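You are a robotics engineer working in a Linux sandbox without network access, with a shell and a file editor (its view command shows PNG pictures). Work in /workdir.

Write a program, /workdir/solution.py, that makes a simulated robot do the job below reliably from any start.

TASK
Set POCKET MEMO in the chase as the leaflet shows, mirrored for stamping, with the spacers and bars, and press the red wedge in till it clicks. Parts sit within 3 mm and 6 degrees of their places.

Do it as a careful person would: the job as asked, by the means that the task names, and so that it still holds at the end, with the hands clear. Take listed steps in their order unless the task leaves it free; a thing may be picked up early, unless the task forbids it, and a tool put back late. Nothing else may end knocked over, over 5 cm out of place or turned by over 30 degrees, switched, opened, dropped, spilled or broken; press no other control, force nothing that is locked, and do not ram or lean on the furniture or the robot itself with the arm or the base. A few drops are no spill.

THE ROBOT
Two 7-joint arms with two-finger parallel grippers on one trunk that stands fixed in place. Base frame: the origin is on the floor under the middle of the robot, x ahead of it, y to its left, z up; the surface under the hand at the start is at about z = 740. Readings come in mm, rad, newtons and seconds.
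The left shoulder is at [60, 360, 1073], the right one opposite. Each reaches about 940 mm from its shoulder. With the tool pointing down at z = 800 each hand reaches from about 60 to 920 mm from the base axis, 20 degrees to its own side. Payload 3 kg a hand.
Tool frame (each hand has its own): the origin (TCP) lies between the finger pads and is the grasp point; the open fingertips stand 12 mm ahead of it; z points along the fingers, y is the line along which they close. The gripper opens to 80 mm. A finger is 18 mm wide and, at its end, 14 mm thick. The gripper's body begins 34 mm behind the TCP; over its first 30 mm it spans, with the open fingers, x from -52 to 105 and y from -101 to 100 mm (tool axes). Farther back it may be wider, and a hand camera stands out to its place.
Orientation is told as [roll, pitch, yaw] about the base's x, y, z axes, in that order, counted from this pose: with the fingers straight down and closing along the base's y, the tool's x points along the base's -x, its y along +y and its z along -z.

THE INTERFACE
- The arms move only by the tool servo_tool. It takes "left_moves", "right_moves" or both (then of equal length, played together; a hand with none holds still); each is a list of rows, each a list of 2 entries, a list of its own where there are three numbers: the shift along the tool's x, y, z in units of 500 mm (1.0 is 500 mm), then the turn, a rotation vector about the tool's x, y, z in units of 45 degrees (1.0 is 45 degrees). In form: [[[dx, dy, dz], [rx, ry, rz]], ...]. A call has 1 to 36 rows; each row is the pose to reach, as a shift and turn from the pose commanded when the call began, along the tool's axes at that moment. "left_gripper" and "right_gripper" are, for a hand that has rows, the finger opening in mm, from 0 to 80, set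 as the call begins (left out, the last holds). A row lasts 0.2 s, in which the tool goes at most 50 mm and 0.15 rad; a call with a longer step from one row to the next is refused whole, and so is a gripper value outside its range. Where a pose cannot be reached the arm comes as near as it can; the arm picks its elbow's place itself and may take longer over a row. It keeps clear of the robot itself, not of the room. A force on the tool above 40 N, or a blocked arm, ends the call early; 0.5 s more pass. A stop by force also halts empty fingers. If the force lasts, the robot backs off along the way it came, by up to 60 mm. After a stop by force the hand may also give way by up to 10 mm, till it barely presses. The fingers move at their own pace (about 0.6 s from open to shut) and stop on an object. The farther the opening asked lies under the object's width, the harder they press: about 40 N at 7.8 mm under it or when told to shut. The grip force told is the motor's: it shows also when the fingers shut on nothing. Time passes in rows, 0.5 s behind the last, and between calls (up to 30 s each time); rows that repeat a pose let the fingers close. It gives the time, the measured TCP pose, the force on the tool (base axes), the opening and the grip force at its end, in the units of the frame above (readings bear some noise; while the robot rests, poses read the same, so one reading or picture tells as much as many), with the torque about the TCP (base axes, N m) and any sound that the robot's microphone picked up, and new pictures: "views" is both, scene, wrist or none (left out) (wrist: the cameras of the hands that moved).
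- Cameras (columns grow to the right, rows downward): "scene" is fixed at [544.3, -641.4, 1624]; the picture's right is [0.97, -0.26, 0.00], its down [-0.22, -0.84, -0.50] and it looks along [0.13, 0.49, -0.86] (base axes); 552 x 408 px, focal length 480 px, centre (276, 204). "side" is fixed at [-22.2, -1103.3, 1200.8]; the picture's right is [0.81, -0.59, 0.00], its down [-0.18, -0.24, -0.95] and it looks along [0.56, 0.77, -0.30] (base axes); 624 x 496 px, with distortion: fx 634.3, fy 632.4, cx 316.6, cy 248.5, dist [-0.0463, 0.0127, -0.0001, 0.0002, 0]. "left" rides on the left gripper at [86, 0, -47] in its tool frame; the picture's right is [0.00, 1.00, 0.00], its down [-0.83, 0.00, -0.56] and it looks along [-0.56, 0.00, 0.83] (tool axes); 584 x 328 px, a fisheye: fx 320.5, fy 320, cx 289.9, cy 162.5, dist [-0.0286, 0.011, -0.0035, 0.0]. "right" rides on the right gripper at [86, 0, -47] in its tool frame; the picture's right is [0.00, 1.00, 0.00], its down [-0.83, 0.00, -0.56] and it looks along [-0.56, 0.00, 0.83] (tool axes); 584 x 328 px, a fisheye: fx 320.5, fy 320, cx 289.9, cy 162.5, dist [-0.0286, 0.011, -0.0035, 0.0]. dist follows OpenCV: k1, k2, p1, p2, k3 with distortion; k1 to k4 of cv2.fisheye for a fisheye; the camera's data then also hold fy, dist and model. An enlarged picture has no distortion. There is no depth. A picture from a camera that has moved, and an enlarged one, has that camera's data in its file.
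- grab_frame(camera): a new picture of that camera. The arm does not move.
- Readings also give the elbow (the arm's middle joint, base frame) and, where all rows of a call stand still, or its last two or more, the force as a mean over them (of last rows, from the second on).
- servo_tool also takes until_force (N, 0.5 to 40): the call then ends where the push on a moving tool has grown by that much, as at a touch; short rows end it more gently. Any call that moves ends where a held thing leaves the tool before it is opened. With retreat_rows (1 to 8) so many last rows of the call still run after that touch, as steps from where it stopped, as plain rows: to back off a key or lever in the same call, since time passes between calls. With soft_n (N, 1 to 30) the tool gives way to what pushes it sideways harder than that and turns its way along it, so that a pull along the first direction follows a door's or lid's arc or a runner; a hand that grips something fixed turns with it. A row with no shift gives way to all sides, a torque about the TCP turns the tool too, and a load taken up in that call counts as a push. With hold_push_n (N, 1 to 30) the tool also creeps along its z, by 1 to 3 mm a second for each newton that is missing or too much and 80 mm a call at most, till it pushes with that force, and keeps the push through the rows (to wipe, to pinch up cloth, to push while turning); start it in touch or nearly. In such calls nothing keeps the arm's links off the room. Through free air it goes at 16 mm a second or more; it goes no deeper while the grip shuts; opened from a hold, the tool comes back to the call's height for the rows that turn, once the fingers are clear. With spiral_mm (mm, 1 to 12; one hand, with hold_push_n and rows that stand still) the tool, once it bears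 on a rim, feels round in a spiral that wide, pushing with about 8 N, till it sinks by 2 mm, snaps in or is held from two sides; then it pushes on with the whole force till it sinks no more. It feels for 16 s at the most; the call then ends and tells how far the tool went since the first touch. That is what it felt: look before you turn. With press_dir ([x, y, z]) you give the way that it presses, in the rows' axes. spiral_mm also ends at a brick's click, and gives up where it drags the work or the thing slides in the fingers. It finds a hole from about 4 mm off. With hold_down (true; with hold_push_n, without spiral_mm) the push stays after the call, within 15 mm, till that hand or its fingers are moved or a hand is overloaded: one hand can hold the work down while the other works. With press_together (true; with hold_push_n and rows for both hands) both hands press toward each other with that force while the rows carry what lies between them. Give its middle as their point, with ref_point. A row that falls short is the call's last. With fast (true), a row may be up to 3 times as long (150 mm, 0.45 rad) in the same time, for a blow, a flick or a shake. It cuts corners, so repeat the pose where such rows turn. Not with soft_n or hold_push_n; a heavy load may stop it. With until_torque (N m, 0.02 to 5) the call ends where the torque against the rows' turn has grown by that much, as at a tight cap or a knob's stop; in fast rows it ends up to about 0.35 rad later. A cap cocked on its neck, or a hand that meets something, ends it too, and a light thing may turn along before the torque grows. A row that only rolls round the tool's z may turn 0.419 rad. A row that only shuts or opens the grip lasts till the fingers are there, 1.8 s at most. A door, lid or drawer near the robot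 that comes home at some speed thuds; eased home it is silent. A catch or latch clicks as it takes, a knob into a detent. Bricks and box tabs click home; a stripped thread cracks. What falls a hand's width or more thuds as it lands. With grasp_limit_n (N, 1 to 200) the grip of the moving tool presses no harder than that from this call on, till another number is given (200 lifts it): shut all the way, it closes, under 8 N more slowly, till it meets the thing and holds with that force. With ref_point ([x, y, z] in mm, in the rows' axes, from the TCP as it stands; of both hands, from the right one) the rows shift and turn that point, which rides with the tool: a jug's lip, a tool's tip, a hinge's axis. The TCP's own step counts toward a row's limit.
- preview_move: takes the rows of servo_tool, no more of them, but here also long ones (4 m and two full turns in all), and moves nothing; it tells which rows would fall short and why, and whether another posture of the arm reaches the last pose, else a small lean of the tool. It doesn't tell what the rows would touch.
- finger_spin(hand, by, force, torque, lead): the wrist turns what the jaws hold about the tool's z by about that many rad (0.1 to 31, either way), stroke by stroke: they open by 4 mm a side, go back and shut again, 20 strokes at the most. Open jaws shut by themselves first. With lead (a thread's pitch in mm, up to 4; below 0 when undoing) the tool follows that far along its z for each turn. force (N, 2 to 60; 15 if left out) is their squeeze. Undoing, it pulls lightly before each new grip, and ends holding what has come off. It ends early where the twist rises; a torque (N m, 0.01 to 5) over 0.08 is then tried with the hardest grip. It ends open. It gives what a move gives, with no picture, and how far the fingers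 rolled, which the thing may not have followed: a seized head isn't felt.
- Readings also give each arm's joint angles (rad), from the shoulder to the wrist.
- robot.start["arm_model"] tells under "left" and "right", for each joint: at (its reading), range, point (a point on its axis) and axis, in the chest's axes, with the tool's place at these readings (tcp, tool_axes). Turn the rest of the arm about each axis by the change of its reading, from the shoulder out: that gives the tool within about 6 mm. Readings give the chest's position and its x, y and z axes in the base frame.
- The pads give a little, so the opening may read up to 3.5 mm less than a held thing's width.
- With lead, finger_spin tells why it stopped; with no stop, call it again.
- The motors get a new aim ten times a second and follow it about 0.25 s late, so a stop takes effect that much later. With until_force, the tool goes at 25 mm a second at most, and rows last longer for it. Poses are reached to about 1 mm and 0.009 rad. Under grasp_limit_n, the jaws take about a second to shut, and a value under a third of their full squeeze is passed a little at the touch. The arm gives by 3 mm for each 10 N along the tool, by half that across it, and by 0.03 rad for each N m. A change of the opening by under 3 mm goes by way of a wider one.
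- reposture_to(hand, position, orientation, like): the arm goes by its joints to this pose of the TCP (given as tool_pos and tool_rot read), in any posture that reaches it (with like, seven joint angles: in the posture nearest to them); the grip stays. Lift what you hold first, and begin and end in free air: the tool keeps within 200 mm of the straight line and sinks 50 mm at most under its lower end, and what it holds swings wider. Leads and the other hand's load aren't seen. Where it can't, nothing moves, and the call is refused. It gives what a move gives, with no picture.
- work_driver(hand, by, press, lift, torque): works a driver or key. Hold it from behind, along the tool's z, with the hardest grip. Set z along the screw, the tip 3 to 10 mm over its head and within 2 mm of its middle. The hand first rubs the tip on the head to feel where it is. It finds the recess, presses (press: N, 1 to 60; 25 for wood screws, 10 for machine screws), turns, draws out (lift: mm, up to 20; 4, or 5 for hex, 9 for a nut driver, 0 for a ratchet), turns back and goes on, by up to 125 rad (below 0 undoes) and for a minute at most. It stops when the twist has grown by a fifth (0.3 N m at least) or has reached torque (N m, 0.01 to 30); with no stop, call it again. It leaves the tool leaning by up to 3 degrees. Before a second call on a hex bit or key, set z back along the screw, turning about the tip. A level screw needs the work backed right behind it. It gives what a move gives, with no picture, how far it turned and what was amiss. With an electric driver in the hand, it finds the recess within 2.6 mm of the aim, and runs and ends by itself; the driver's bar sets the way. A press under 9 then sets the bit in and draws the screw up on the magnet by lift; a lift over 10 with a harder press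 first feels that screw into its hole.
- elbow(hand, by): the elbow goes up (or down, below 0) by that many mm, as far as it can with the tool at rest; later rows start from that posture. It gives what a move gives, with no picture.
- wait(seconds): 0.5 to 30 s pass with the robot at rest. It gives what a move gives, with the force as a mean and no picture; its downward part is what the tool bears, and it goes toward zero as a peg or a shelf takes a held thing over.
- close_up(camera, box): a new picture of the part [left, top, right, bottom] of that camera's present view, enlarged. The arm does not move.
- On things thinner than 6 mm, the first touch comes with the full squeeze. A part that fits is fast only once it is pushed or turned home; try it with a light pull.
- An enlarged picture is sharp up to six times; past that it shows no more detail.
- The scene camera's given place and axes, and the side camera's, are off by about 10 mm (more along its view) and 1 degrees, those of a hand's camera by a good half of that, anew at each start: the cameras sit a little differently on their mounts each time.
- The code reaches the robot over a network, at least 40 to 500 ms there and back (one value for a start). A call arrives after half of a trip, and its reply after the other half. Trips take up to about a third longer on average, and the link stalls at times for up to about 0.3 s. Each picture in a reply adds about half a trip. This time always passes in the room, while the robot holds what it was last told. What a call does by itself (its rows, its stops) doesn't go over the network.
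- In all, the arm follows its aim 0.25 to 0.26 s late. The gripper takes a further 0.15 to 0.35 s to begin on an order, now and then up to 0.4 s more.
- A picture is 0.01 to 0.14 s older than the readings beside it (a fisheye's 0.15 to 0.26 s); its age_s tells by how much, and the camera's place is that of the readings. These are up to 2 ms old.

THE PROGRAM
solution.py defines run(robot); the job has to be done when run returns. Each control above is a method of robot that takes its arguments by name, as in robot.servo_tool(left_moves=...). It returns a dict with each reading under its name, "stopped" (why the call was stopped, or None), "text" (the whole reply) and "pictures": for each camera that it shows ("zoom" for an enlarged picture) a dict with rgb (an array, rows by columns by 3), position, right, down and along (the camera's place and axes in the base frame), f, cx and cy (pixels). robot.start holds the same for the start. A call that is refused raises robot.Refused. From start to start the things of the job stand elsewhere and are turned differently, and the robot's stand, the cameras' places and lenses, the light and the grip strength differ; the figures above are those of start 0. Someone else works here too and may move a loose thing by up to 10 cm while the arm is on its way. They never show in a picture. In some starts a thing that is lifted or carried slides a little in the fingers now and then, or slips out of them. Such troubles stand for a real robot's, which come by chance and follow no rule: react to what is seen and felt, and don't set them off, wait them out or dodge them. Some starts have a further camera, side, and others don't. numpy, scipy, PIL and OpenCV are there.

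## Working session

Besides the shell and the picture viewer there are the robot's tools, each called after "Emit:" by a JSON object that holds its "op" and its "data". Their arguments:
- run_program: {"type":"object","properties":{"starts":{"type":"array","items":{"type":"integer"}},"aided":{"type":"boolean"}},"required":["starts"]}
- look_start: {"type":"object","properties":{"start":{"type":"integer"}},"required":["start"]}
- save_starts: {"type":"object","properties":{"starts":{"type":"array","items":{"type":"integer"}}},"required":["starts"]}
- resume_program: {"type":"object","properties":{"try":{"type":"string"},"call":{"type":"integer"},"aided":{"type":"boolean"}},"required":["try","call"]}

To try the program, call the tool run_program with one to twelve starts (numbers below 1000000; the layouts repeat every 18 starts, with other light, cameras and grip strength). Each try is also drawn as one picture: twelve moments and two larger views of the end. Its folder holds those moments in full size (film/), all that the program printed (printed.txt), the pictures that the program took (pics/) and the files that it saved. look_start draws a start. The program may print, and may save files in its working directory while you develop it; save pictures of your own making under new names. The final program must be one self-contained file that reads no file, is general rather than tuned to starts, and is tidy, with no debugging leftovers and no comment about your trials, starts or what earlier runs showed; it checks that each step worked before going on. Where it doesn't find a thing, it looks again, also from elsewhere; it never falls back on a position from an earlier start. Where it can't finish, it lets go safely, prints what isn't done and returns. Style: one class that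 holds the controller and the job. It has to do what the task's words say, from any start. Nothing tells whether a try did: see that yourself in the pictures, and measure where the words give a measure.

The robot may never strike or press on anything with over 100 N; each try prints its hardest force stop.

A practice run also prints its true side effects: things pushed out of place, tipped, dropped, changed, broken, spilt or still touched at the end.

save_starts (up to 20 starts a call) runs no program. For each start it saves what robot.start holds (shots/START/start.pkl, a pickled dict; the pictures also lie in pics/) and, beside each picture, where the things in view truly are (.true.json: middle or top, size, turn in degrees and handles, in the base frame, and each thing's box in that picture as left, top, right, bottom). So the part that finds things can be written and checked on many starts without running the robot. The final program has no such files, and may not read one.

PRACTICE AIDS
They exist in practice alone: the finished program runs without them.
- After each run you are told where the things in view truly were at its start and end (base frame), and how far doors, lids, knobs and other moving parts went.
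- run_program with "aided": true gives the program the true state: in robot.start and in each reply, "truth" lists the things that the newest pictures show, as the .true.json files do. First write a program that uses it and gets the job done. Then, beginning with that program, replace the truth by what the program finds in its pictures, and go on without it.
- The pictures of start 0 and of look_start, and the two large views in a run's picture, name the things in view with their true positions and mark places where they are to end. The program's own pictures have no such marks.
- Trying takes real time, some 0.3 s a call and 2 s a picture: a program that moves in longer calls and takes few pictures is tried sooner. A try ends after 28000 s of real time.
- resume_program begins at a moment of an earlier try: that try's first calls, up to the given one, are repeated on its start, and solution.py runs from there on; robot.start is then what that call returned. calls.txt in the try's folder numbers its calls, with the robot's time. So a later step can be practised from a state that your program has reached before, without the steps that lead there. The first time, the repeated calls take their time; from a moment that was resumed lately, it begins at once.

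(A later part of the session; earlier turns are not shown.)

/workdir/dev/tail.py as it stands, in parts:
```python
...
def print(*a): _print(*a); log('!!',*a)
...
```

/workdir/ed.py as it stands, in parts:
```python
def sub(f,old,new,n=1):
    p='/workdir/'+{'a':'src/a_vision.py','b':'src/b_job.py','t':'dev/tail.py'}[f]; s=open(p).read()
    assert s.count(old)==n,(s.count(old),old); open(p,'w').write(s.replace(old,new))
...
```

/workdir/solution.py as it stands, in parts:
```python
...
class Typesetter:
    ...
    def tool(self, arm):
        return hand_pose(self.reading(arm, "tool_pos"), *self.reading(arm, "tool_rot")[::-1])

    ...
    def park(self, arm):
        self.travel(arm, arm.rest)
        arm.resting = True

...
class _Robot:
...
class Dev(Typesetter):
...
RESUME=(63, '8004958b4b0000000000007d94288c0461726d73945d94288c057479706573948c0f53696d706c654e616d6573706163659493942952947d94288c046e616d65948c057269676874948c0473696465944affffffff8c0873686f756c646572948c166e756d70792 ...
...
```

```bash
cd /workdir && cat build.py ed.py dev/tail.py dev/load.py dev/st.py dev/scatter.py sm.sh seg.sh lg.sh; tail -40 solution.py
```

```text
import sys,argparse
p=argparse.ArgumentParser(); p.add_argument('--final',action='store_true'); p.add_argument('--stop',type=int); p.add_argument('--max',type=int,default=60); p.add_argument('--resume',nargs=2)
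a=p.parse_args()
s=open('/workdir/src/a_vision.py').read()+open('/workdir/src/b_job.py').read()
if not a.final:
    r=None
    if a.resume: r=(int(a.resume[1]),open(f'/workdir/runs/{a.resume[0]}/state{int(a.resume[1]):04d}.pkl','rb').read().hex())
    s+=open('/workdir/dev/tail.py').read()+f'STOP_AT={a.stop}\nMAX_BRINGS={a.max}\nRESUME={r!r}\n'
compile(s,'solution.py','exec'); open('/workdir/solution.py','w').write(s)
def sub(f,old,new,n=1):
    p='/workdir/'+{'a':'src/a_vision.py','b':'src/b_job.py','t':'dev/tail.py'}[f]; s=open(p).read()
    assert s.count(old)==n,(s.count(old),old); open(p,'w').write(s.replace(old,new))
def between(f,a,b,new):
    p='/workdir/'+{'a':'src/a_vision.py','b':'src/b_job.py','t':'dev/tail.py'}[f]; s=open(p).read()
    assert s.count(a)==1,(s.count(a),a); i=s.index(a); j=s.index(b,i+1); open(p,'w').write(s[:i]+new+s[j:])


# ================= DEV TAIL
import pickle, time, sys, os
np.set_printoptions(suppress=True, linewidth=200)
_NAME={'blank spacer':'spacer','locking wedge':'wedge','wide bar':'wide bar','narrow bar':'narrow bar',**{f'letter {c.lower()} type':c for c in GLYPH}}
_LOG=open('log.txt','w'); _S=SimpleNamespace(n=0,truth=[],job=None,k=0)
def log(*a): _LOG.write(' '.join(str(x) for x in a)+'\n'); _LOG.flush()
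_print=print
def print(*a): _print(*a); log('!!',*a)
def _p(pose):
    r,p,y=Rotation.from_matrix(pose[:3,:3]).as_euler('xyz')/DEG
    return f'({pose[0,3]:.1f} {pose[1,3]:.1f} {pose[2,3]:.1f} y{y:.1f} p{p:.1f} r{r:.1f})'
class _Robot:
    def __init__(s,r): s.r=r; s.start=r.start; s.Refused=r.Refused
    def __getattr__(s,name):
        def f(**kw):
            _S.n+=1
            out=getattr(s.r,name)(**kw)
            if out.get('pictures'): _S.truth=out.get('truth') or []
            return out
        return f
_fit=fit
def fit(views,kind,pose,solids=(),*a,**kw):
    r=_fit(views,kind,pose,solids,*a,**kw); who=sys._getframe(1).f_code.co_name
    if who in ('detect',): return r
    T=[t for t in _S.truth if _NAME.get(t['name'])==kind or kind=='chase' and 'chase' in t['name']]
    t=min(T,key=lambda t:norm(r.pose[:3,3]-t['centre']),default=None)
    d=(r.pose-pose)[:3,3].round(1)
    log(f'   fit[{_S.n}] {who} {kind} {_p(r.pose)} d{d} share {r.share:.2f}/{r.strength:.2f}/{r.sought}',f"true {t['centre'][:2]} z{t['foot_top_z']} y{t['yaw']} t{t['tilt']}" if t else '')
    if who!='fit_mount':
        vs=[SimpleNamespace(**{**vars(v),'arm':None,'image':None}) for v in views]
        pickle.dump((vs,kind,pose,list(solids),a,kw,r),open(f'fit{_S.n:04d}.pkl','wb'))
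    return r
class Dev(Typesetter):
    def move(s,arm,*goals,**kw):
        goal=goals[-1] if goals else arm.aim
        ok=super().move(arm,*goals,**kw); n=s.now
        extra=[l[:150].replace('the force on the tool changed by as much as was asked; the commanded pose now lies on the row','touch').split("'s line")[0].replace('stopped in ','')+l[185:330] for l in n['text'].split('\n') if not l.startswith(('left_','right_','chest','time')) and 'joints allow' not in l]
        fr=[sys._getframe(i).f_code.co_name for i in (1,2,3)]; who=next(f for f in fr if f not in('trim','travel','ease','move'))
        e=s.tool(arm)[:3,3]-goal[:3,3]
        log(f"[{_S.n}] t{n['time']:.0f} {arm.name[0]} {who} {_p(goal@FINGERS_DOWN)} e{e.round(1)} F{n[arm.name+'_ft_force']} w{n[arm.name+'_gripper_width']}",'' if ok else 'STOP',*extra)
        return ok
    def picture(s,*a,**k):
        v=super().picture(*a,**k); v.n=_S.n; return v
    def calibrate(s,arm):
        super().calibrate(arm); log('CAL',arm.name,arm.mount[:3,3].round(1),_p(s.chase))
    def take_stock(s,views):
        super().take_stock(views)
        log('STOCK',' '.join(f'{p.kind}:{p.score:.2f}@{p.pose[0,3]:.0f},{p.pose[1,3]:.0f}' for p in s.parts if p.score>.42))
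        log('FIX',[_p(g) for g in s.galleys],s.leaflet is not None and _p(s.leaflet))
    def snapshot(s):
        pickle.dump({k:v for k,v in vars(s).items() if k not in('robot','now')},open(f'state{_S.n:04d}.pkl','wb'))
    def bring(s,slot):
        s.snapshot(); log(f'=== BRING {slot.kind} at call {_S.n}')
        if STOP_AT is not None and slot is s.slots[STOP_AT]: raise RuntimeError('dev stop')
        _S.k+=1
        if _S.k>MAX_BRINGS: raise RuntimeError('dev limit')
        super().bring(slot)
    def press_wedge(s,a):
        s.snapshot(); log(f'=== PRESS at call {_S.n}'); super().press_wedge(a)
    def check_slot(s,arm,slot,part):
        super().check_slot(arm,slot,part)
        T=[t for t in _S.truth if _NAME.get(t['name'])==slot.kind]; t=min(T,key=lambda t:norm(part.pose[:3,3]-t['centre']),default=None)
        log('   SLOT',slot.kind,_p(s.offset(slot,part.pose)),t and ('vs true',(part.pose[:2,3]-t['centre'][:2]).round(1).tolist(),t['yaw'],t['tilt'],t['foot_top_z']))
    def feel(s,arm,slot,c,way):
        b=arm.held.pose.copy(); super().feel(arm,slot,c,way); log('   FELT',(inv(b)@arm.held.pose)[:3,3].round(1))
    def get_bearings(s,a):
        if not s.parts: super().get_bearings(a)
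def run(robot):
    job=Dev(_Robot(robot))
    if RESUME:
        vars(job).update(pickle.loads(bytes.fromhex(RESUME[1]))); _S.n=RESUME[0]
    job.work()
import sys,pickle,glob,time; sys.path.insert(0,'/workdir/src'); sys.path.insert(0,'/workdir/dev')
from a_vision import *
from mont import mont
np.set_printoptions(suppress=True,linewidth=200,precision=3)
M0=np.eye(4); M0[:3,:3]=Rotation.from_matrix(np.array([[0,1,0],[-.8261,0,-.5635],[-.5635,0,.8261]]).T).as_matrix(); M0[:3,3]=[86,0,-47]
def mkview(d,mount=M0):
    pic=d['pic']; tool=np.eye(4); tool[:3,3]=d['pose'][0]
    tool[:3,:3]=Rotation.from_matrix(np.array([pic['right'],pic['down'],pic['along']]).T).as_matrix()@M0[:3,:3].T
    return SimpleNamespace(hand=d['hand'],tool=tool,camera=tool@mount,focal=pic['f'],centre=np.array([pic['cx'],pic['cy']]),rgb=pic['rgb'],
        image=cv2.GaussianBlur(pic['rgb'].astype(np.float32),(0,0),0.8),fingers=placed(tool,finger_solids(d['w'])))
def draw(view,items,solids=[]):
    im=np.clip(view.image[:,:,::-1]*1.2,0,255).astype(np.uint8).copy()
    for kind,pose in items:
        s=scan_edges(view,model(kind),pose,list(solids),.3)
        if s:
            o,w=nearest_edges(s)
            for p,oo,ww in zip(s.pixels,o,w): cv2.circle(im,tuple(np.round(p*16).astype(int)),28,(0,255,0) if ww>0 and abs(oo)<max(1,.17*s.scale) else (0,0,255),-1,cv2.LINE_AA,4)
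    return im
import json
NAME={'blank spacer':'spacer','locking wedge':'wedge','wide bar':'wide bar','narrow bar':'narrow bar',**{f'letter {c.lower()} type':c for c in GLYPH}}
def jview(f,w=80):
    j=json.load(open(f)); j['rgb']=cv2.imread(f[:-4]+'png')[:,:,::-1].copy()
    R=Rotation.from_matrix(np.array([j['right'],j['down'],j['along']]).T).as_matrix()@M0[:3,:3].T
    return mkview(dict(pic=j,pose=(np.array(j['position'])-R@M0[:3,3],R),hand='',w=w))
def truth(start):
    T=[]
    for f in glob.glob(f'/workdir/shots/{start%18}/pics/*.true.json'):
        for t in json.load(open(f))['things']:
            if not any(t['name']==u['name'] and norm(np.subtract(t['centre'],u['centre']))<8 for u in T): T.append(t)
    return T
RUNS=sorted(glob.glob('/workdir/runs/00[78]_*'))
def survey(run): return [jview(f) for f in sorted(glob.glob(run+'/pics/*zoom.json'))[:8]]
def around(run,point,after=0,half=45,n=6,size=300):
    out=[]
    for f in sorted(glob.glob(f'/workdir/runs/{run}/pics/*zoom.json'),key=lambda f:int(f.split('/')[-1].split('_')[0])):
        if int(f.split('/')[-1].split('_')[0])<after: continue
        v=jview(f); p=project(v,np.array(point,float)); r=int(half*v.focal/norm(v.camera[:3,3]-point)); H,W=v.rgb.shape[:2]
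        if r<p[0]<W-r and r<p[1]<H-r: out.append((r,cv2.resize(v.rgb[int(p[1])-r:int(p[1])+r,int(p[0])-r:int(p[0])+r,::-1],(size,size),interpolation=cv2.INTER_CUBIC)))
    return [im for r,im in sorted(out,key=lambda o:-o[0])[:n]]
import sys,pickle,time,glob,json
src=open('/workdir/src/a_vision.py').read()+open('/workdir/src/b_job.py').read()
exec(compile(src,'sol','exec'))
np.set_printoptions(suppress=True,linewidth=200,precision=2)
def job(run,n):
    s=Typesetter.__new__(Typesetter); vars(s).update(pickle.load(open(f'/workdir/runs/{run}/state{n:04d}.pkl','rb'))); return s
def pp(pose):
    r,p,y=Rotation.from_matrix(pose[:3,:3]).as_euler('xyz')/DEG
    return f'({pose[0,3]:.1f} {pose[1,3]:.1f} {pose[2,3]:.1f} y{y:.1f} p{p:.1f} r{r:.1f})'
def run(robot):
    s=Dev(_Robot(robot)); vars(s).update(pickle.loads(bytes.fromhex(RESUME[1]))); _S.n=RESUME[0]
    g0,g1=sorted(s.galleys,key=lambda g:g[1,3]); C=lambda x,y:apply(s.chase,(x,y,0))[:2]; G=lambda g,x,y:g[:2,3]+(x,y)
    plan=eval(PLAN); spots=[]
    for kind,xy,yaw,tilt,h in plan:
        part=max((p for p in s.parts if p.kind==kind),key=lambda p:p.score); slot=[x for x in s.slots if x.kind==kind][0]
        try:
            part=s.examine(part)
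            g=s.shifting_grasp(slot,part.pose,s.solids(part),s.free_spots(part),2); s.take(part,g); arm=g.arm
            T=hand_pose((0,0,0),yaw*DEG,tilt*DEG); T[:3,3]=np.r_[xy,s.table+h]-(T@arm.held.pose)[:3,3]
            s.travel(arm,s.lifted(T,90)); s.move(arm,T,step=8,until_force=6); s.move(arm,opening=80,settle=4); arm.held=None
            s.move(arm,s.lifted(arm.aim,90)); spots.append((kind,xy))
        except Exception as e: log('skip',kind,e); s.arms[0].held=s.arms[1].held=None
    def strip(v): return SimpleNamespace(**{**vars(v),'arm':None,'image':v.image.astype(np.float16)})
    truth=[]; views=s.overview(); data={'over':[strip(v) for v in views],'close':[]}
    for kind,xy in spots:
        place=np.r_[xy,s.table+15]; arm=min(s.arms,key=lambda a:norm(place-a.shoulder)); vs=[]; T=[]
        for yaw in (-100,-10,80,150):
            s.travel(arm,s.viewpoint(arm,place,185,s.mid_yaw(arm,place)+(yaw-25)*DEG,-7*DEG,pull=3),80); vs.append(strip(s.picture(arm,place,75))); T+=_S.truth
        t=min((t for t in T if _NAME.get(t['name'])==kind),key=lambda t:norm(place-t['centre']),default=None)
        data['close'].append((kind,place,vs,t)); log('DATA',kind,place.round(),t and (t['centre'],t['yaw'],t['tilt'],t['foot_top_z']))
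    pickle.dump(data,open('data.pkl','wb')); s.snapshot(); log('END',_S.n)
#!/bin/bash
# sm.sh RUNPREFIX : summary
for d in /workdir/runs/$1*; do echo "# $d"; python3 - $d/log.txt <<'P'
import sys,re
out=[]
for l in open(sys.argv[1]):
    l=l.strip()
    if l.startswith('==='): out.append('| '+l.replace('=== ','').replace('BRING ','').replace(' at call ','@'))
    elif l.startswith('SLOT'):
        m=re.search(r'\((\S+) (\S+) \S+ y(\S+)',l); out.append('(%s,%s,%s°)'%m.groups())
    elif l.startswith('FELT'):
        v=max(map(float,re.findall(r'-?\d+\.?\d*',l)),key=abs); out.append('f%.1f'%v)
    elif l.startswith('!!'): out.append('['+l[3:].replace('Trying again: ','')+']')
print(' '.join(out))
P
done
#!/bin/bash
# seg.sh RUN FROMCALL TOCALL [grep regex]
python3 - "$@" <<'P'
import sys,re,os
run,a,b=sys.argv[1],int(sys.argv[2]),int(sys.argv[3]); pat=sys.argv[4] if len(sys.argv)>4 else '.'; n=0
for l in open(f'/workdir/runs/{run}/log.txt'):
    m=re.match(r'\s*(?:fit)?\[(\d+)\]',l)
    if m: n=int(m.group(1))
    if a<n<=b and re.search(pat,l) and not re.search(os.environ.get('X','refit_chase|park| examine'),l): print(re.sub(r' +',' ',l.rstrip())[:int(os.environ.get('W',170))])
P
#!/bin/bash
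# lg.sh RUNPREFIX : compact log
for d in /workdir/runs/$1*; do echo "# $d"; cut -c1-${W:-190} $d/log.txt | grep -v -P '^(?!.*STOP).*( overview | calibrate | examine | park | take \(| set_part | release | recover )' | grep -v -E "fit_mount|refit_chase|recognise| take [A-Z]|check_slot [A-Z]|view_held [A-Z]|${X:-zzz}" | sed 's/stopped in row \([0-9]*\) ([a-z]* hand): the force on the tool changed.*/touch@\1/'; done
    def check_slot(s,arm,slot,part):
        super().check_slot(arm,slot,part)
        T=[t for t in _S.truth if _NAME.get(t['name'])==slot.kind]; t=min(T,key=lambda t:norm(part.pose[:3,3]-t['centre']),default=None)
        log('   SLOT',slot.kind,_p(s.offset(slot,part.pose)),t and ('vs true',(part.pose[:2,3]-t['centre'][:2]).round(1).tolist(),t['yaw'],t['tilt'],t['foot_top_z']))
    def feel(s,arm,slot,c,way):
        b=arm.held.pose.copy(); super().feel(arm,slot,c,way); log('   FELT',(inv(b)@arm.held.pose)[:3,3].round(1))
    def get_bearings(s,a):
        if not s.parts: super().get_bearings(a)
def run(robot):
    job=Dev(_Robot(robot))
    if RESUME:
        vars(job).update(pickle.loads(bytes.fromhex(RESUME[1]))); _S.n=RESUME[0]
    job.work()
STOP_AT=None
MAX_BRINGS=60
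RESUME=(63, '8004958b4b0000000000007d94288c0461726d73945d94288c057479706573948c0f53696d706c654e616d6573706163659493942952947d94288c046e616d65948c057269676874948c0473696465944affffffff8c0873686f756c646572948c166e756d70792e5f636f72652e6d756c74696172726179948c0c5f7265636f6e7374727563749493948c056e756d7079948c076e6461727261799493944b0085944301629487945294284b014b038594680f8c0564747970659493948c02663894898887945294284b038c013c944e4e4e4affffffff4affffffff4b007494628943180000000000004e4000000000008076c00000000000c49040947494628c056d6f756e7494680e68114b008594681387945294284b014b044b048694681b8943803a5f2ef9f8aa6bbf7b57e60cc972eabf5b63d0065a03e2bfd5e327990cc95640849ff07e8fffef3fc39351ae600181bf38e2e4fff25c793fdb9b071c24c40ac079d27150ce0d84bf4bcf8ed6ee02e2bf7a0990e0a672ea3f7007631326b747c0000000000000000000000000000000000000000000000000000000000000f03f947494628c047265737494680e68114b008594681387945294284b014b044b048694681b894380000000000000f0bf000000000000000000000000000000000000000000c077400000000000000000000000000000f03f000000000000000000000000006078c000000000000000000000000000000000000000000000f0bf0000000000e09040000000000000000000000000000000000000000000000000000000000000f03f947494628c0772657374696e6794898c0468656c64944e8c0361696d94680e68114b008594681387945294284b014b044b048694681b89438000d8b1ff1fb22a3f36e40c92ccffefbf6cfea52666ac7cbf9a999999995583400e841fc3fbffefbf00b862a7ba872cbfcfcdb05c355f603f3333333333f353c0632db11b4d6260bfb03aa216f5ab7c3f064f006dc8ffefbf0000000000c48740000000000000000000000000000000000000000000000000000000000000f03f94749462756268052952947d942868088c046c65667494680a4b01680b680e68114b008594681387945294284b014b038594681b8943180000000000004e4000000000008076400000000000c49040947494626820680e68114b008594681387945294284b014b044b048694681b89438014f6cecc89ed82bfe84f2d9a8974eabff6bb9b343d00e2bf82df552444505540d3d80b6ca6ffef3ff34343eb13137fbfc8a4db19b49f75bf360f0a757a6b07c04b041a80e662193fffe480237100e2bf5fedef96d274ea3f0e73363a27e447c0000000000000000000000000000000000000000000000000000000000000f03f947494626827680e68114b008594681387945294284b014b044b048694681b894380000000000000f0bf000000000000000000000000000000000000000000c077400000000000000000000000000000f03f0000000000000000000000000060784000000000000000000000000000000000000000000000f0bf0000000000e0904000000<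 truncated 23494 characters >43981453e9486945294756268052952947d942868786a0c010000687a680e68114b008594681387945294284b014b044b048694681b894380dfe525745720d0becdd71a44ac62eebfc403d7968612d43f0d04f3bb0fbd8040511ebf32fc35ca3e6f18d4968612d43f36b01b44ac62ee3fbf1ce0ba0ea375c03050feffffffefbf8849ac67466cd33e4f465261c48bbd3e04f7d08497518740000000000000000000000000000000000000000000000000000000000000f03f9474946268816854688443041cd3443e9486945294756268052952947d942868786a24010000687a680e68114b008594681387945294284b014b044b048694681b894380c6c976c7a11fa23ffdd686f54726de3e6df2ecbbddfaef3f88ae72d348078740e95fd6bbddfaef3f9b11174a422ff43e14779ac8a11fa2bf08ca22c128c64f40ec4f8aa25270f4be50fce2ffffffef3f7fae046acf45dbbececf8c6cbd838740000000000000000000000000000000000000000000000000000000000000f03f9474946268816854688443048511413e9486945294756268052952947d942868786a24010000687a680e68114b008594681387945294284b014b044b048694681b894380c9b56bfdfb71cf3fb7cbbe4163e2ef3e6f5d34caf304ef3fe96e276b97ca8740b9182ecaf304ef3fcc98a9ba3a98ee3e8f25e3fdfb71cfbf4da77e1d68bf7ac0edc61ad6b6bef2be6f7de1ffffffef3f841f8a842264e7be56251ef4ed638740000000000000000000000000000000000000000000000000000000000000f03f9474946268816854688443041204403e9486945294756268052952947d942868786a0c010000687a680e68114b008594681387945294284b014b044b048694681b894380ba44e1dcba34eabf792d04836fc4ed3ec7192280415de23f5b1bccd70d1489406ee71780415de23f59773e3bbf63e3bead25f2dcba34ea3fb645dc61b90061c004ce2764a2c0f13ecb47ecffffffef3f4d9d0cb7fd43a3bedf457605e17b8740000000000000000000000000000000000000000000000000000000000000f03f947494626881685468844304ace63b3e9486945294756268052952947d942868786a0c010000687a680e68114b008594681387945294284b014b044b048694681b8943801f09c3c19e91ef3ef2ad4f32f2d1e5bf5118f4db2a68e73f0a5c4b86afce864063eb343ec661f6be9e78cadb2a68e73f17406532f2d1e53f5ef0d7c4427969406a1ed1ffffffefbf1808ad547922fbbee76ceb145abacdbec2722de5ed718740000000000000000000000000000000000000000000000000000000000000f03f947494626881685468844304f6fc393e9486945294756268052952947d942868786a24010000687a680e68114b008594681387945294284b014b044b048694681b894380d833798affffefbf7c1f33681917ca3e5481176083ae453f2fa54569d29185400352665183ae453fdaf8a2997b01e2becccd748affffef3fc91aa25e660b41405e3776334c23ca3efd44faffffffef3f773c6c806000e23e84092de2d3838740000000000000000000000000000000000000000000000000000000000000f03f947494626881685468844304d2bb363e9486945294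756268052952947d942868786a24010000687a680e68114b008594681387945294284b014b044b048694681b894380fff95d3d0cd5d13f48bc1ba796bbeebf29bdc96bf98cedbe3da86ebe3db989405c5c28a796bbee3f7012413d0cd5d13f0afdaf11f8d6e23e3764ac73bd5042c03ac0abcd50b8d3beafeb3adb9ad0f0be47cfecffffffef3f8d369fafba5b8740000000000000000000000000000000000000000000000000000000000000f03f94749462688168546884430432de2f3e9486945294756268052952947d942868786a24010000687a680e68114b008594681387945294284b014b044b048694681b8943803c86b57fcbe9ef3ffc415fe23717fa3e4a86a4930cd6b2bf009633759ac6824075d6c5980cd6b2bf8b3b04ebb3c80a3f893d207fcbe9efbfcfd2025afed776c0633396a11914f6beef1b22ffffffef3fe764724dd7ab0b3f77a0e78bc9838740000000000000000000000000000000000000000000000000000000000000f03f94749462688168546884430402162f3e9486945294756268052952947d942868786a0c010000687a680e68114b008594681387945294284b014b044b048694681b894380238ab60b4a02ee3f0e0abcce9c4a04bf9ff2d3680a39d63fff2c58940f247e40208872690a39d63f0fb309151025e33eb5d6000c4a02eebf7dae64f1d35c3bc09c481736f35d013f575693ffffffef3f27bf58288611f73ed97fa5c40a7c8740000000000000000000000000000000000000000000000000000000000000f03f947494626881685468844304c14c2a3e9486945294756268052952947d942868786a24010000687a680e68114b008594681387945294284b014b044b048694681b894380fd8ceb7165c6d13f85622b96a583093f4cde12cab5bdee3f0e0c8e2e423589400516bccab5bdee3f3faed894d689f0be9dc5717165c6d1bf885dc169aca457c07661160b5d72bb3e2f294cffffffef3fb8a83b8c9ece0abf6d3054d496638740000000000000000000000000000000000000000000000000000000000000f03f947494626881685468844304cc85203e9486945294756268052952947d942868786a0c010000687a680e68114b008594681387945294284b014b044b048694681b8943800b730a6be470df3f4921fe3a50dfebbf8f39918321f7f73e1e09edf2b21670406a4c273b50dfeb3fc611e26ae470df3f1c8743f5493ee9be2867c248d89e54c01d6b3790cbf3a8bec615dd041c13fb3eae25d2ffffffef3fe05b99222c688740000000000000000000000000000000000000000000000000000000000000f03f9474946268816854688443044578203e9486945294756268052952947d942868786a24010000687a680e68114b008594681387945294284b014b044b048694681b894380bf8c8a7cd349cebfdcfd1a24e0eedebe3fffc5905917ef3f8f09525a6b258740e9c6c3905917ef3f008e91db6339e03ea0aba87cd349ce3fb4f4b9c6344b6cc0357a9755596ce3be3b26f8ffffffef3fed78c9865d60d63e31287337a7838740000000000000000000000000000000000000000000000000000000000000f03f9474946268816854688443047b25203e9486945294756268052952947d942868786a0c010000687a680e68114b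008594681387945294284b014b044b048694681b89438054e558c40e21eabfb80c17d68752fabee274d23e3479e23ffbef67b060958740233eab3e3479e23f5bf36309f008f33eb6eb8dc40e21ea3fd8c2d2d038d4824051bc50c2af3d00bfde0cbeffffffef3f80a6e209653396beb572214b6e7c8740000000000000000000000000000000000000000000000000000000000000f03f947494626881685468844304f0f51d3e9486945294756268052952947d942868786a24010000687a680e68114b008594681387945294284b014b044b048694681b894380f6187dbcfdffef3f014fa19007d3fa3e462d4b4cc311583fb761453a852d834069d5ac4cc311583f2c24fda7620963be9a11aabcfdffefbfefe91ec7390943c07d2b981602d3fabe4307d3ffffffef3f7cb8fb66459b73be3f6dd3f1b59f8740000000000000000000000000000000000000000000000000000000000000f03f947494626881685468844304a69c1d3e9486945294756268052952947d942868786a24010000687a680e68114b008594681387945294284b014b044b048694681b894380f32bfa692687efbfcbc51227cec7e83efedc44c9b5e7c53f2a5ae9829ec583404abc0ac9b5e7c53fef18420d5fd2e3be0f34006a2687ef3f91dd005801903a40c70946c99dceeb3e1844f0ffffffef3f0a48ca8ebf93de3e705b5e8a96838740000000000000000000000000000000000000000000000000000000000000f03f9474946268816854688443047bfb193e9486945294756268052952947d942868786a24010000687a680e68114b008594681387945294284b014b044b048694681b89438086f60a78dd64efbf8887dca0f9bbf6be52f810b8dbcac83f22306e0e3f848340382564b8dbcac83f7b23886c0b5ad5be0df82578dd64ef3f75f6b221b41767c0820d335e1445f5be8ceaddffffffef3f57145812d147e33ef4350580f6838740000000000000000000000000000000000000000000000000000000000000f03f9474946268816854688443042f06103e9486945294756268052952947d942868786a0c010000687a680e68114b008594681387945294284b014b044b048694681b894380d925a25a2f8ee83f430c544712b7eabe744e1523e184e43fa6b3e88eebc7704023f52523e184e43f36e067c03f48f43ec842815a2f8ee8bf5ee773f23c6c5fc06c32860ffe0ac6be5123dbffffffef3fdcea08b5fb20f83ebd908995c27b8740000000000000000000000000000000000000000000000000000000000000f03f947494626881685468844304a3190f3e94869452947562658c05736c6f7473945d942868052952947d942868786a00010000687a680e68114b008594681387945294284b014b044b048694681b894380000000000000f03f0000000000000000000000000000000000000000000045400000000000000000000000000000f03f00000000000000000000000000803f4000000000000000000000000000000000000000000000f03f0000000000002640000000000000000000000000000000000000000000000000000000000000f03f947494628c05666972737494888c046c61737494898c06626568696e64944740260000000000008c0666696c6c6564944e756268052952947d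9428687868d2687a680e68114b008594681387945294284b014b044b048694681b894380000000000000f03f000000000000000000000000000000009a999999991939400000000000000000000000000000f03f00000000000000000000000000803f4000000000000000000000000000000000000000000000f03f0000000000002640000000000000000000000000000000000000000000000000000000000000f03f947494626aac030000896aad030000896aae0300004740260000000000006aaf0300004e756268052952947d94286878688b687a680e68114b008594681387945294284b014b044b048694681b894380000000000000f03f000000000000000000000000000000009899999999991d400000000000000000000000000000f03f00000000000000000000000000803f4000000000000000000000000000000000000000000000f03f0000000000002640000000000000000000000000000000000000000000000000000000000000f03f947494626aac030000896aad030000896aae0300004740260000000000006aaf0300004e756268052952947d9428687868f4687a680e68114b008594681387945294284b014b044b048694681b894380000000000000f03f0000000000000000000000000000000001000000008023c00000000000000000000000000000f03f00000000000000000000000000803f4000000000000000000000000000000000000000000000f03f0000000000002640000000000000000000000000000000000000000000000000000000000000f03f947494626aac030000896aad030000896aae0300004740260000000000006aaf0300004e756268052952947d9428687868c6687a680e68114b008594681387945294284b014b044b048694681b894380000000000000f03f000000000000000000000000000000009a999999999939c00000000000000000000000000000f03f00000000000000000000000000803f4000000000000000000000000000000000000000000000f03f0000000000002640000000000000000000000000000000000000000000000000000000000000f03f947494626aac030000896aad030000896aae0300004740260000000000006aaf0300004e756268052952947d9428687868af687a680e68114b008594681387945294284b014b044b048694681b894380000000000000f03f0000000000000000000000000000000000000000004044c00000000000000000000000000000f03f00000000000000000000000000803f4000000000000000000000000000000000000000000000f03f0000000000002640000000000000000000000000000000000000000000000000000000000000f03f947494626aac030000896aad030000886aae0300004740260000000000006aaf0300004e756268052952947d942868786a24010000687a680e68114b008594681387945294284b014b044b048694681b894380000000000000f03f0000000000000000000000000000000000000000000000000000000000000000000000000000f03f0000000000000000000000000000294000000000000000000000000000000000000000000000f03f0000000000001c4000000000000000000000000000000000000000000000000000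0000000000f03f947494626aac030000886aad030000886aae0300004b166aaf0300004e756268052952947d942868786a0c010000687a680e68114b008594681387945294284b014b044b048694681b894380000000000000f03f000000000000000000000000000000006666666666e645400000000000000000000000000000f03f00000000000000000000000000001ac000000000000000000000000000000000000000000000f03f0000000000002140000000000000000000000000000000000000000000000000000000000000f03f947494626aac030000886aad030000896aae0300004b0e6aaf0300004e756268052952947d942868786897687a680e68114b008594681387945294284b014b044b048694681b894380000000000000f03f000000000000000000000000000000000000000000803b400000000000000000000000000000f03f00000000000000000000000000001ac000000000000000000000000000000000000000000000f03f0000000000002640000000000000000000000000000000000000000000000000000000000000f03f947494626aac030000896aad030000896aae0300004b0e6aaf0300004e756268052952947d9428687868c6687a680e68114b008594681387945294284b014b044b048694681b894380000000000000f03f00000000000000000000000000000000cecccccccccc23400000000000000000000000000000f03f00000000000000000000000000001ac000000000000000000000000000000000000000000000f03f0000000000002640000000000000000000000000000000000000000000000000000000000000f03f947494626aac030000896aad030000896aae0300004b0e6aaf0300004e756268052952947d942868786897687a680e68114b008594681387945294284b014b044b048694681b894380000000000000f03f00000000000000000000000000000000cacccccccccc1ec00000000000000000000000000000f03f00000000000000000000000000001ac000000000000000000000000000000000000000000000f03f0000000000002640000000000000000000000000000000000000000000000000000000000000f03f947494626aac030000896aad030000896aae0300004b0e6aaf0300004e756268052952947d9428687868d2687a680e68114b008594681387945294284b014b044b048694681b894380000000000000f03f000000000000000000000000000000003233333333b33bc00000000000000000000000000000f03f00000000000000000000000000001ac000000000000000000000000000000000000000000000f03f0000000000002640000000000000000000000000000000000000000000000000000000000000f03f947494626aac030000896aad030000896aae0300004b0e6aaf0300004e756268052952947d942868786a0c010000687a680e68114b008594681387945294284b014b044b048694681b894380000000000000f03f0000000000000000000000000000000066666666666645c00000000000000000000000000000f03f00000000000000000000000000001ac000000000000000000000000000000000000000000000f03f000000000000214000000000000000000000000000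0000000000000000000000000000000000f03f947494626aac030000896aad030000886aae0300004b0e6aaf0300004e756268052952947d942868786a3b010000687a680e68114b008594681387945294284b014b044b048694681b894380000000000000f03f0000000000000000000000000000000000000000000000000000000000000000000000000000f03f000000000000000000000000008036c000000000000000000000000000000000000000000000f03f0000000000001c40000000000000000000000000000000000000000000000000000000000000f03f947494626aac030000886aad030000886aae0300004b116aaf0300004e756268052952947d942868786a18010000687a680e68114b008594681387945294284b014b044b048694681b894380000000000000f03f0000000000000000000000000000000000000000000000000000000000000000000000000000f03f000000000000000000000000004041c000000000000000000000000000000000000000000000f03f0000000000002140000000000000000000000000000000000000000000000000000000000000f03f947494626aac030000886aad030000886aae0300004b0e6aaf0300004e7562658c07636c69636b65649489752e')
def run(robot):
    s=Dev(_Robot(robot)); vars(s).update(pickle.loads(bytes.fromhex(RESUME[1]))); _S.n=RESUME[0]
    g0,g1=sorted(s.galleys,key=lambda g:g[1,3]); C=lambda x,y:apply(s.chase,(x,y,0))[:2]; G=lambda g,x,y:g[:2,3]+(x,y)
    plan=eval(PLAN); spots=[]
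    for kind,xy,yaw,tilt,h in plan:
        part=max((p for p in s.parts if p.kind==kind),key=lambda p:p.score); slot=[x for x in s.slots if x.kind==kind][0]
        try:
            part=s.examine(part)
            g=s.shifting_grasp(slot,part.pose,s.solids(part),s.free_spots(part),2); s.take(part,g); arm=g.arm
            T=hand_pose((0,0,0),yaw*DEG,tilt*DEG); T[:3,3]=np.r_[xy,s.table+h]-(T@arm.held.pose)[:3,3]
            s.travel(arm,s.lifted(T,90)); s.move(arm,T,step=8,until_force=6); s.move(arm,opening=80,settle=4); arm.held=None
            s.move(arm,s.lifted(arm.aim,90)); spots.append((kind,xy))
        except Exception as e: log('skip',kind,e); s.arms[0].held=s.arms[1].held=None
    def strip(v): return SimpleNamespace(**{**vars(v),'arm':None,'image':v.image.astype(np.float16)})
    truth=[]; views=s.overview(); data={'over':[strip(v) for v in views],'close':[]}
    for kind,xy in spots:
        place=np.r_[xy,s.table+15]; arm=min(s.arms,key=lambda a:norm(place-a.shoulder)); vs=[]; T=[]
        for yaw in (-100,-10,80,150):
            s.travel(arm,s.viewpoint(arm,place,185,s.mid_yaw(arm,place)+(yaw-25)*DEG,-7*DEG,pull=3),80); vs.append(strip(s.picture(arm,place,75))); T+=_S.truth
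        t=min((t for t in T if _NAME.get(t['name'])==kind),key=lambda t:norm(place-t['centre']),default=None)
        data['close'].append((kind,place,vs,t)); log('DATA',kind,place.round(),t and (t['centre'],t['yaw'],t['tilt'],t['foot_top_z']))
    pickle.dump(data,open('data.pkl','wb')); s.snapshot(); log('END',_S.n)
PLAN='''[('E',C(-20,-39),0,0,50),('O',C(20,-58),0,0,50),('C',G(g1,-97,0),0,20,45),('K',(480,-300),0,46,30),('T',G(g0,10,-30),0,46,35),
('spacer',C(47,10),90,0,45),('M',C(-20,38),0,0,50),('wide bar',G(g1,40,110),-90,0,35),('narrow bar',C(70,-20),90,0,40),('wedge',G(g0,-100,-50),0,0,40)]'''
```

```bash
cd /workdir && ls runs | tail -15; ls runs/027_start3 runs/027_start3/pics | head -100; tail -30 runs/027_start3/log.txt | cut -c1-260
```

```text
016_start20
017_start20
018_start20
019_start20
020_start20
021_start20
022_start20
023_start20
024_start0
024_start1
024_start3
024_start4
025_start0
026_start0
027_start3
runs/027_start3:
calls.txt
film
film.png
fit0068.pkl
fit0070.pkl
fit0082.pkl
fit0084.pkl
fit0097.pkl
fit0099.pkl
fit0113.pkl
fit0115.pkl
fit0128.pkl
fit0130.pkl
fit0137.pkl
fit0139.pkl
fit0152.pkl
fit0154.pkl
fit0168.pkl
fit0170.pkl
fit0183.pkl
fit0185.pkl
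fit0197.pkl
fit0199.pkl
log.txt
pics
printed.txt
solution.py

runs/027_start3/pics:
086_zoom.json
086_zoom.png
087_zoom.json
087_zoom.png
089_zoom.json
089_zoom.png
092_zoom.json
092_zoom.png
103_zoom.json
103_zoom.png
104_zoom.json
104_zoom.png
106_zoom.json
106_zoom.png
109_zoom.json
109_zoom.png
121_zoom.json
121_zoom.png
122_zoom.json
122_zoom.png
124_zoom.json
124_zoom.png
126_zoom.json
126_zoom.png
140_zoom.json
140_zoom.png
141_zoom.json
141_zoom.png
143_zoom.json
143_zoom.png
145_zoom.json
145_zoom.png
157_zoom.json
157_zoom.png
158_zoom.json
158_zoom.png
160_zoom.json
160_zoom.png
162_zoom.json
162_zoom.png
167_zoom.json
167_zoom.png
168_zoom.json
168_zoom.png
170_zoom.json
170_zoom.png
173_zoom.json
173_zoom.png
184_zoom.json
184_zoom.png
185_zoom.json
185_zoom.png
187_zoom.json
187_zoom.png
189_zoom.json
189_zoom.png
202_zoom.json
202_zoom.png
203_zoom.json
203_zoom.png
205_zoom.json
205_zoom.png
208_zoom.json
208_zoom.png
219_zoom.json
219_zoom.png
220_zoom.json
220_zoom.png
222_zoom.json
222_zoom.png
[215] t498 r overview (649.4 -290.0 1052.6 y0.0 p24.0 r0.0) e[-1.1  0.5 -0.6] F[0.2, -0.1, -0.3] w80.0 
[217] t502 r overview (495.0 -290.0 1043.4 y0.0 p34.0 r0.0) e[-0.8 -1.2 -1. ] F[-0.3, -0.2, 0.0] w80.0 
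[219] t506 r overview (495.0 -60.0 1043.4 y0.0 p34.0 r0.0) e[-1.8 -0.7 -1.7] F[-0.4, -0.1, -0.4] w80.0 
[221] t509 r overview (649.4 -60.0 1052.6 y0.0 p24.0 r0.0) e[-0.8  0.8 -0.1] F[-0.7, 0.3, 0.5] w80.0 
[223] t512 r overview (731.6 -60.0 1076.2 y0.0 p5.0 r0.0) e[-0.9  0.3  0.4] F[0.5, -0.1, 0.2] w80.0 
[225] t517 r park (380.0 -390.0 1080.0 y0.0 p0.0 r0.0) e[ 1.9 -0.5  0.9] F[0.5, 0.4, 0.5] w80.0 
[226] t520 l overview (495.0 170.0 1043.4 y0.0 p34.0 r0.0) e[ 1.2 -1.1  0.2] F[-0.6, 0.8, -0.4] w79.4 
[228] t524 l overview (649.4 170.0 1052.6 y0.0 p24.0 r0.0) e[0.9 0.8 0.6] F[0.2, 0.0, -0.1] w79.4 
[230] t527 l overview (741.6 170.0 1076.2 y0.0 p5.0 r0.0) e[1.3 1.1 1.1] F[0.5, 1.5, 0.8] w79.4 
[232] t531 l overview (741.6 400.0 1076.2 y0.0 p5.0 r0.0) e[-2.   1.4 -0.1] F[-0.6, -0.5, -0.1] w79.4 
[234] t534 l overview (649.4 400.0 1052.6 y0.0 p24.0 r0.0) e[-1.3  1.2  0. ] F[-0.2, 0.1, 0.3] w79.4 
[236] t537 l overview (495.0 400.0 1043.4 y0.0 p34.0 r0.0) e[-0.5 -1.4 -1.3] F[0.5, -0.2, -0.3] w79.4 
[238] t541 l park (380.0 390.0 1080.0 y0.0 p0.0 r0.0) e[-0.5 -0.4 -0.3] F[-0.6, 0.3, -1.0] w79.4 
[239] t545 r run (571.2 -48.0 870.9 y-50.0 p-7.0 r-0.0) e[-1.2  1.2 -1.7] F[0.0, -0.7, -0.7] w80.0 
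[241] t550 r run (569.4 -69.3 870.9 y40.0 p-7.0 r0.0) e[ 0.2 -0.9 -0.3] F[-0.3, 0.0, -0.2] w80.0 
[243] t555 r run (590.7 -71.2 870.9 y130.0 p-7.0 r0.0) e[-0.7 -0.2  0.4] F[-0.2, 0.2, 0.9] w80.0 
[245] t560 r run (595.2 -54.5 870.9 y-160.0 p-7.0 r0.0) e[ 0.3 -0.  -0.1] F[0.9, -0.3, -0.1] w80.0 
DATA E [581. -60. 756.] None
[248] t570 r run (552.7 -87.6 870.9 y-52.6 p-7.0 r0.0) e[-0.2 -0.5 -0.2] F[0.1, -1.1, -0.3] w80.0 
[250] t576 r run (549.9 -108.8 870.9 y37.4 p-7.0 r-0.0) e[-0.1 -0.2  0.2] F[-0.4, -0.7, -0.2] w80.0 
[252] t581 r run (571.1 -111.6 870.9 y127.4 p-7.0 r0.0) e[ 0.2 -0.4  0.5] F[-0.7, 0.0, 0.8] w80.0 
[254] t585 r run (576.4 -95.1 870.9 y-162.6 p-7.0 r0.0) e[-0.1 -0.3  0.2] F[-0.3, -0.5, 0.0] w80.0 
DATA O [ 562. -100.  756.] None
[256] t593 r park (380.0 -390.0 1080.0 y0.0 p0.0 r0.0) e[ 1.6 -0.4  0.5] F[0.2, 0.2, 0.2] w80.0 
[257] t601 l run (568.1 111.4 870.9 y163.7 p-7.0 r0.0) e[ 1.1 -0.6  0.4] F[-0.4, -0.1, 0.1] w79.4 
[259] t606 l run (557.9 130.2 870.9 y-106.3 p-7.0 r0.0) e[ 1.5 -0.2 -0.4] F[0.4, 0.5, -0.1] w79.4 
[261] t611 l run (539.1 119.9 870.9 y-16.3 p-7.0 r0.0) e[ 0.9 -0.4  0.7] F[0.9, -0.9, -0.7] w79.4 
[263] t616 l run (544.6 103.5 870.9 y53.7 p-7.0 r0.0) e[ 0.8 -1.1  0.3] F[0.1, -0.8, 0.3] w79.4 
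DATA C [554. 116. 756.] None
[265] t621 l park (380.0 390.0 1080.0 y0.0 p0.0 r0.0) e[ 27.5 -48.8 -35.7] F[-0.4, 0.0, 0.2] w79.4 STOP the left forearm leant on something, up to 31 N stops so far: 1 row 11 (left hand): the arm was blocked; the commanded pose is now the measured one
```

```bash
cd /workdir && ls runs/027_start3/film; tail -5 runs/027_start3/calls.txt | cut -c1-300; cat runs/027_start3/printed.txt | cut -c1-300 | tail; python3 - <<'P'
import pickle,numpy as np
s=pickle.load(open('/workdir/shots/3/start.pkl','rb'))
print(s.keys())
m=s['arm_model']
for h in m:
    print(h)
    for k,v in m[h].items():
        if isinstance(v,list) and isinstance(v[0],dict):
            for j in v: print('  ',j)
        else: print(k,v)
P
```

```text
00_0s.png
01_27s.png
02_53s.png
03_86s.png
04_114s.png
05_155s.png
06_202s.png
07_255s.png
08_316s.png
09_416s.png
10_517s.png
11_621s.png
261 611.0 s servo_tool
262 611.7 s close_up
263 615.8 s servo_tool
264 616.3 s close_up
265 620.9 s servo_tool
    ~~~~~~~~^^^^^^^^^^^^^^^^^^^^^^^^^^^^^^^^^^^^^^^^^^^^^^^^^^^^^^^^^^^^^^^^^^^^^^^^^^^^^^^^^^^
  File "solution.py", line 669, in travel
    self.park(other)
    ~~~~~~~~~^^^^^^^
  File "solution.py", line 689, in park
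    self.travel(arm, arm.rest)
    ~~~~~~~~~~~^^^^^^^^^^^^^^^
  File "solution.py", line 686, in travel
    raise LookupError(f"the {arm.name} hand was stopped on its way")
LookupError: the left hand was stopped on its way
dict_keys(['stopped', 'text', 'time', 'left_tool_pos', 'left_tool_rot', 'left_ft_force', 'left_ft_torque', 'left_gripper_width', 'left_gripper_force', 'left_joint angles', 'left_elbow', 'right_tool_pos', 'right_tool_rot', 'right_ft_force', 'right_ft_torque', 'right_gripper_width', 'right_gripper_force', 'right_joint angles', 'right_elbow', 'chest position', 'chest axes', 'pictures', 'arm_model'])
left
at [0.50911, -0.08447, 0.08919, 2.24694, 0.00908, 0.97896, 0.59324]
range [[-2.86234, 2.86234], [-1.72788, 1.72788], [-2.86234, 2.86234], [0.10472, 3.03687], [-2.86234, 2.86234], [-0.57596, 3.12414], [-3.64774, 2.07694]]
point [[60.0, 360.0, 0.0], [60.0, 360.0, 0.0], [36.7, 373.0, 314.9], [104.6, 326.7, 321.8], [406.6, 122.2, 176.0], [406.6, 122.2, 176.0], [479.6, 73.1, 69.0]]
axis [[0.0, 0.0, -1.0], [0.4874, 0.8732, 0.0], [0.0737, -0.0412, -0.9964], [0.563, 0.8264, 0.0075], [-0.6882, 0.4638, 0.5579], [0.5588, 0.8293, 0.0], [0.0, 0.0, 1.0]]
slides [False, False, False, False, False, False, False]
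tcp [479.6, 73.1, -31.0]
tool_axes [[-1.0, -0.0003, 0.0], [-0.0003, 1.0, 0.0], [0.0, 0.0, -1.0]]
right
at [-0.00768, -0.43755, 0.03124, 2.71085, 0.01745, 0.8683, 0.00908]
range [[-2.86234, 2.86234], [-1.72788, 1.72788], [-2.86234, 2.86234], [0.10472, 3.03687], [-2.86234, 2.86234], [-0.57596, 3.12414], [-3.64774, 2.07694]]
point [[60.0, -360.0, 0.0], [60.0, -360.0, 0.0], [-73.9, -359.0, 286.2], [0.8, -357.0, 321.2], [347.1, -352.3, 136.0], [347.1, -352.3, 136.0], [435.1, -351.4, 29.0]]
axis [[0.0, 0.0, 1.0], [0.0077, 1.0, 0.0], [-0.4238, 0.0032, 0.9058], [-0.0207, 0.9997, -0.0133], [0.7632, 0.0072, -0.6462], [-0.0095, 1.0, 0.0], [-0.0001, 0.0, -1.0]]
slides [False, False, False, False, False, False, False]
tcp [435.1, -351.4, -71.0]
tool_axes [[-1.0, -0.0003, 0.0001], [-0.0003, 1.0, 0.0], [-0.0001, 0.0, -1.0]]
```

View /workdir/runs/027_start3/film.png

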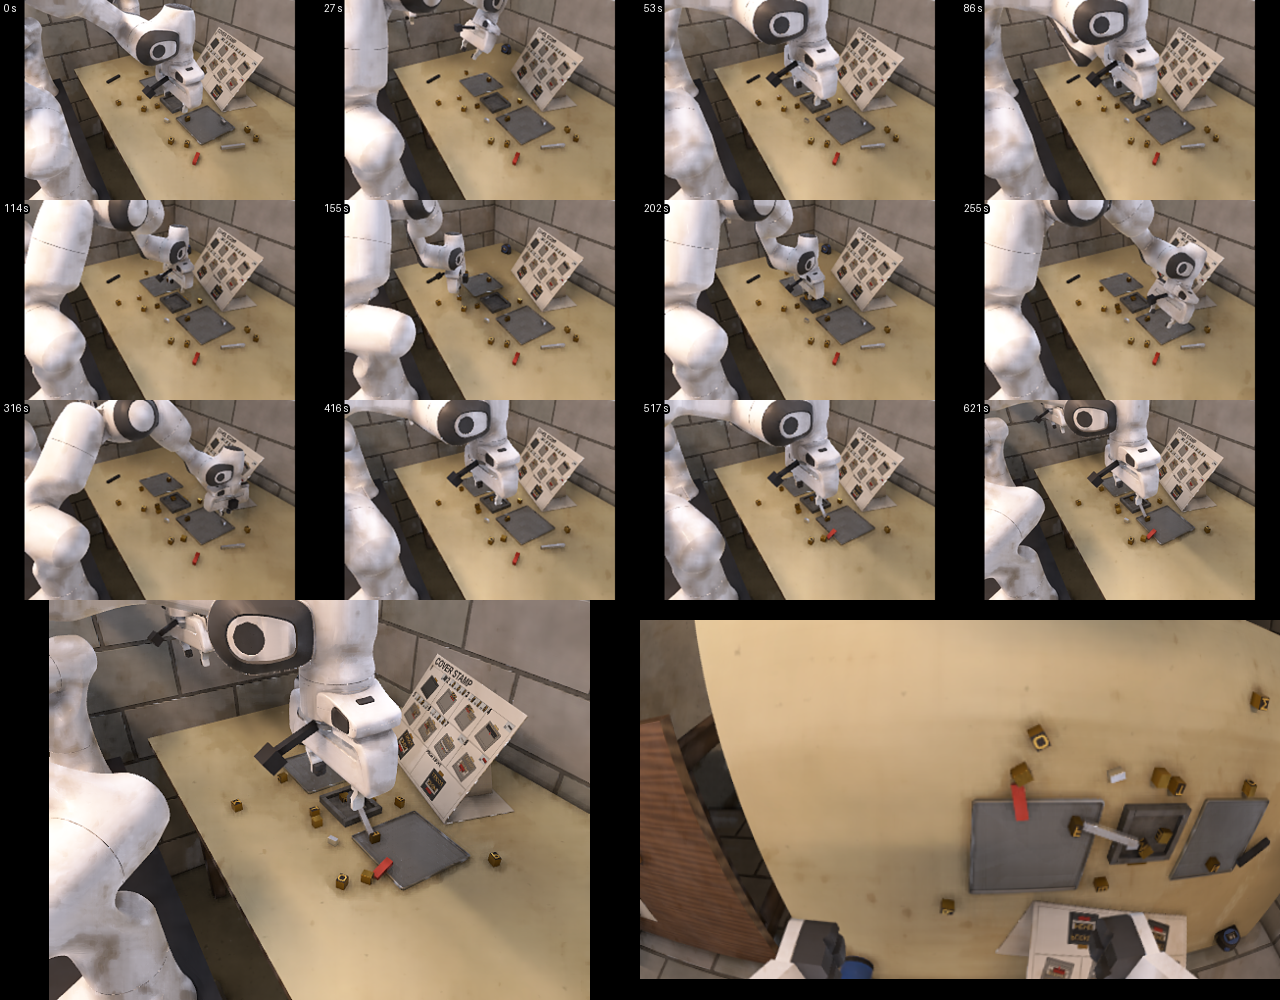

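```bash
cd /workdir && python3 - <<'P'
from ed import *
sub('t',"w{n[arm.name+'_gripper_width']}\"","w{n[arm.name+'_gripper_width']} E{n[arm.name+'_elbow'][1]:.0f}\"")
P
python3 build.py --resume 024_start3 63 && cat >> solution.py <<'P'
def run(robot):
    s=Dev(_Robot(robot)); vars(s).update(pickle.loads(bytes.fromhex(RESUME[1]))); _S.n=264
    for a in s.arms: a.aim=s.tool(a)
    a=s.arms[1]
    def show(): print(s.now['left_elbow'],s.now['left_joint angles'],s.now['left_tool_pos'],s.now['right_elbow'],s.now['right_joint angles'],s.now['time'])
    show()
    s.now=s.robot.elbow(hand='left',by=300); show(); print(s.now['text'][:300])
    s.now=s.robot.elbow(hand='left',by=300); show(); print(s.now['text'][:300])
    s.now=s.robot.elbow(hand='right',by=300); show()
    s.park(a); show()
P
```

```text
(no output)
```

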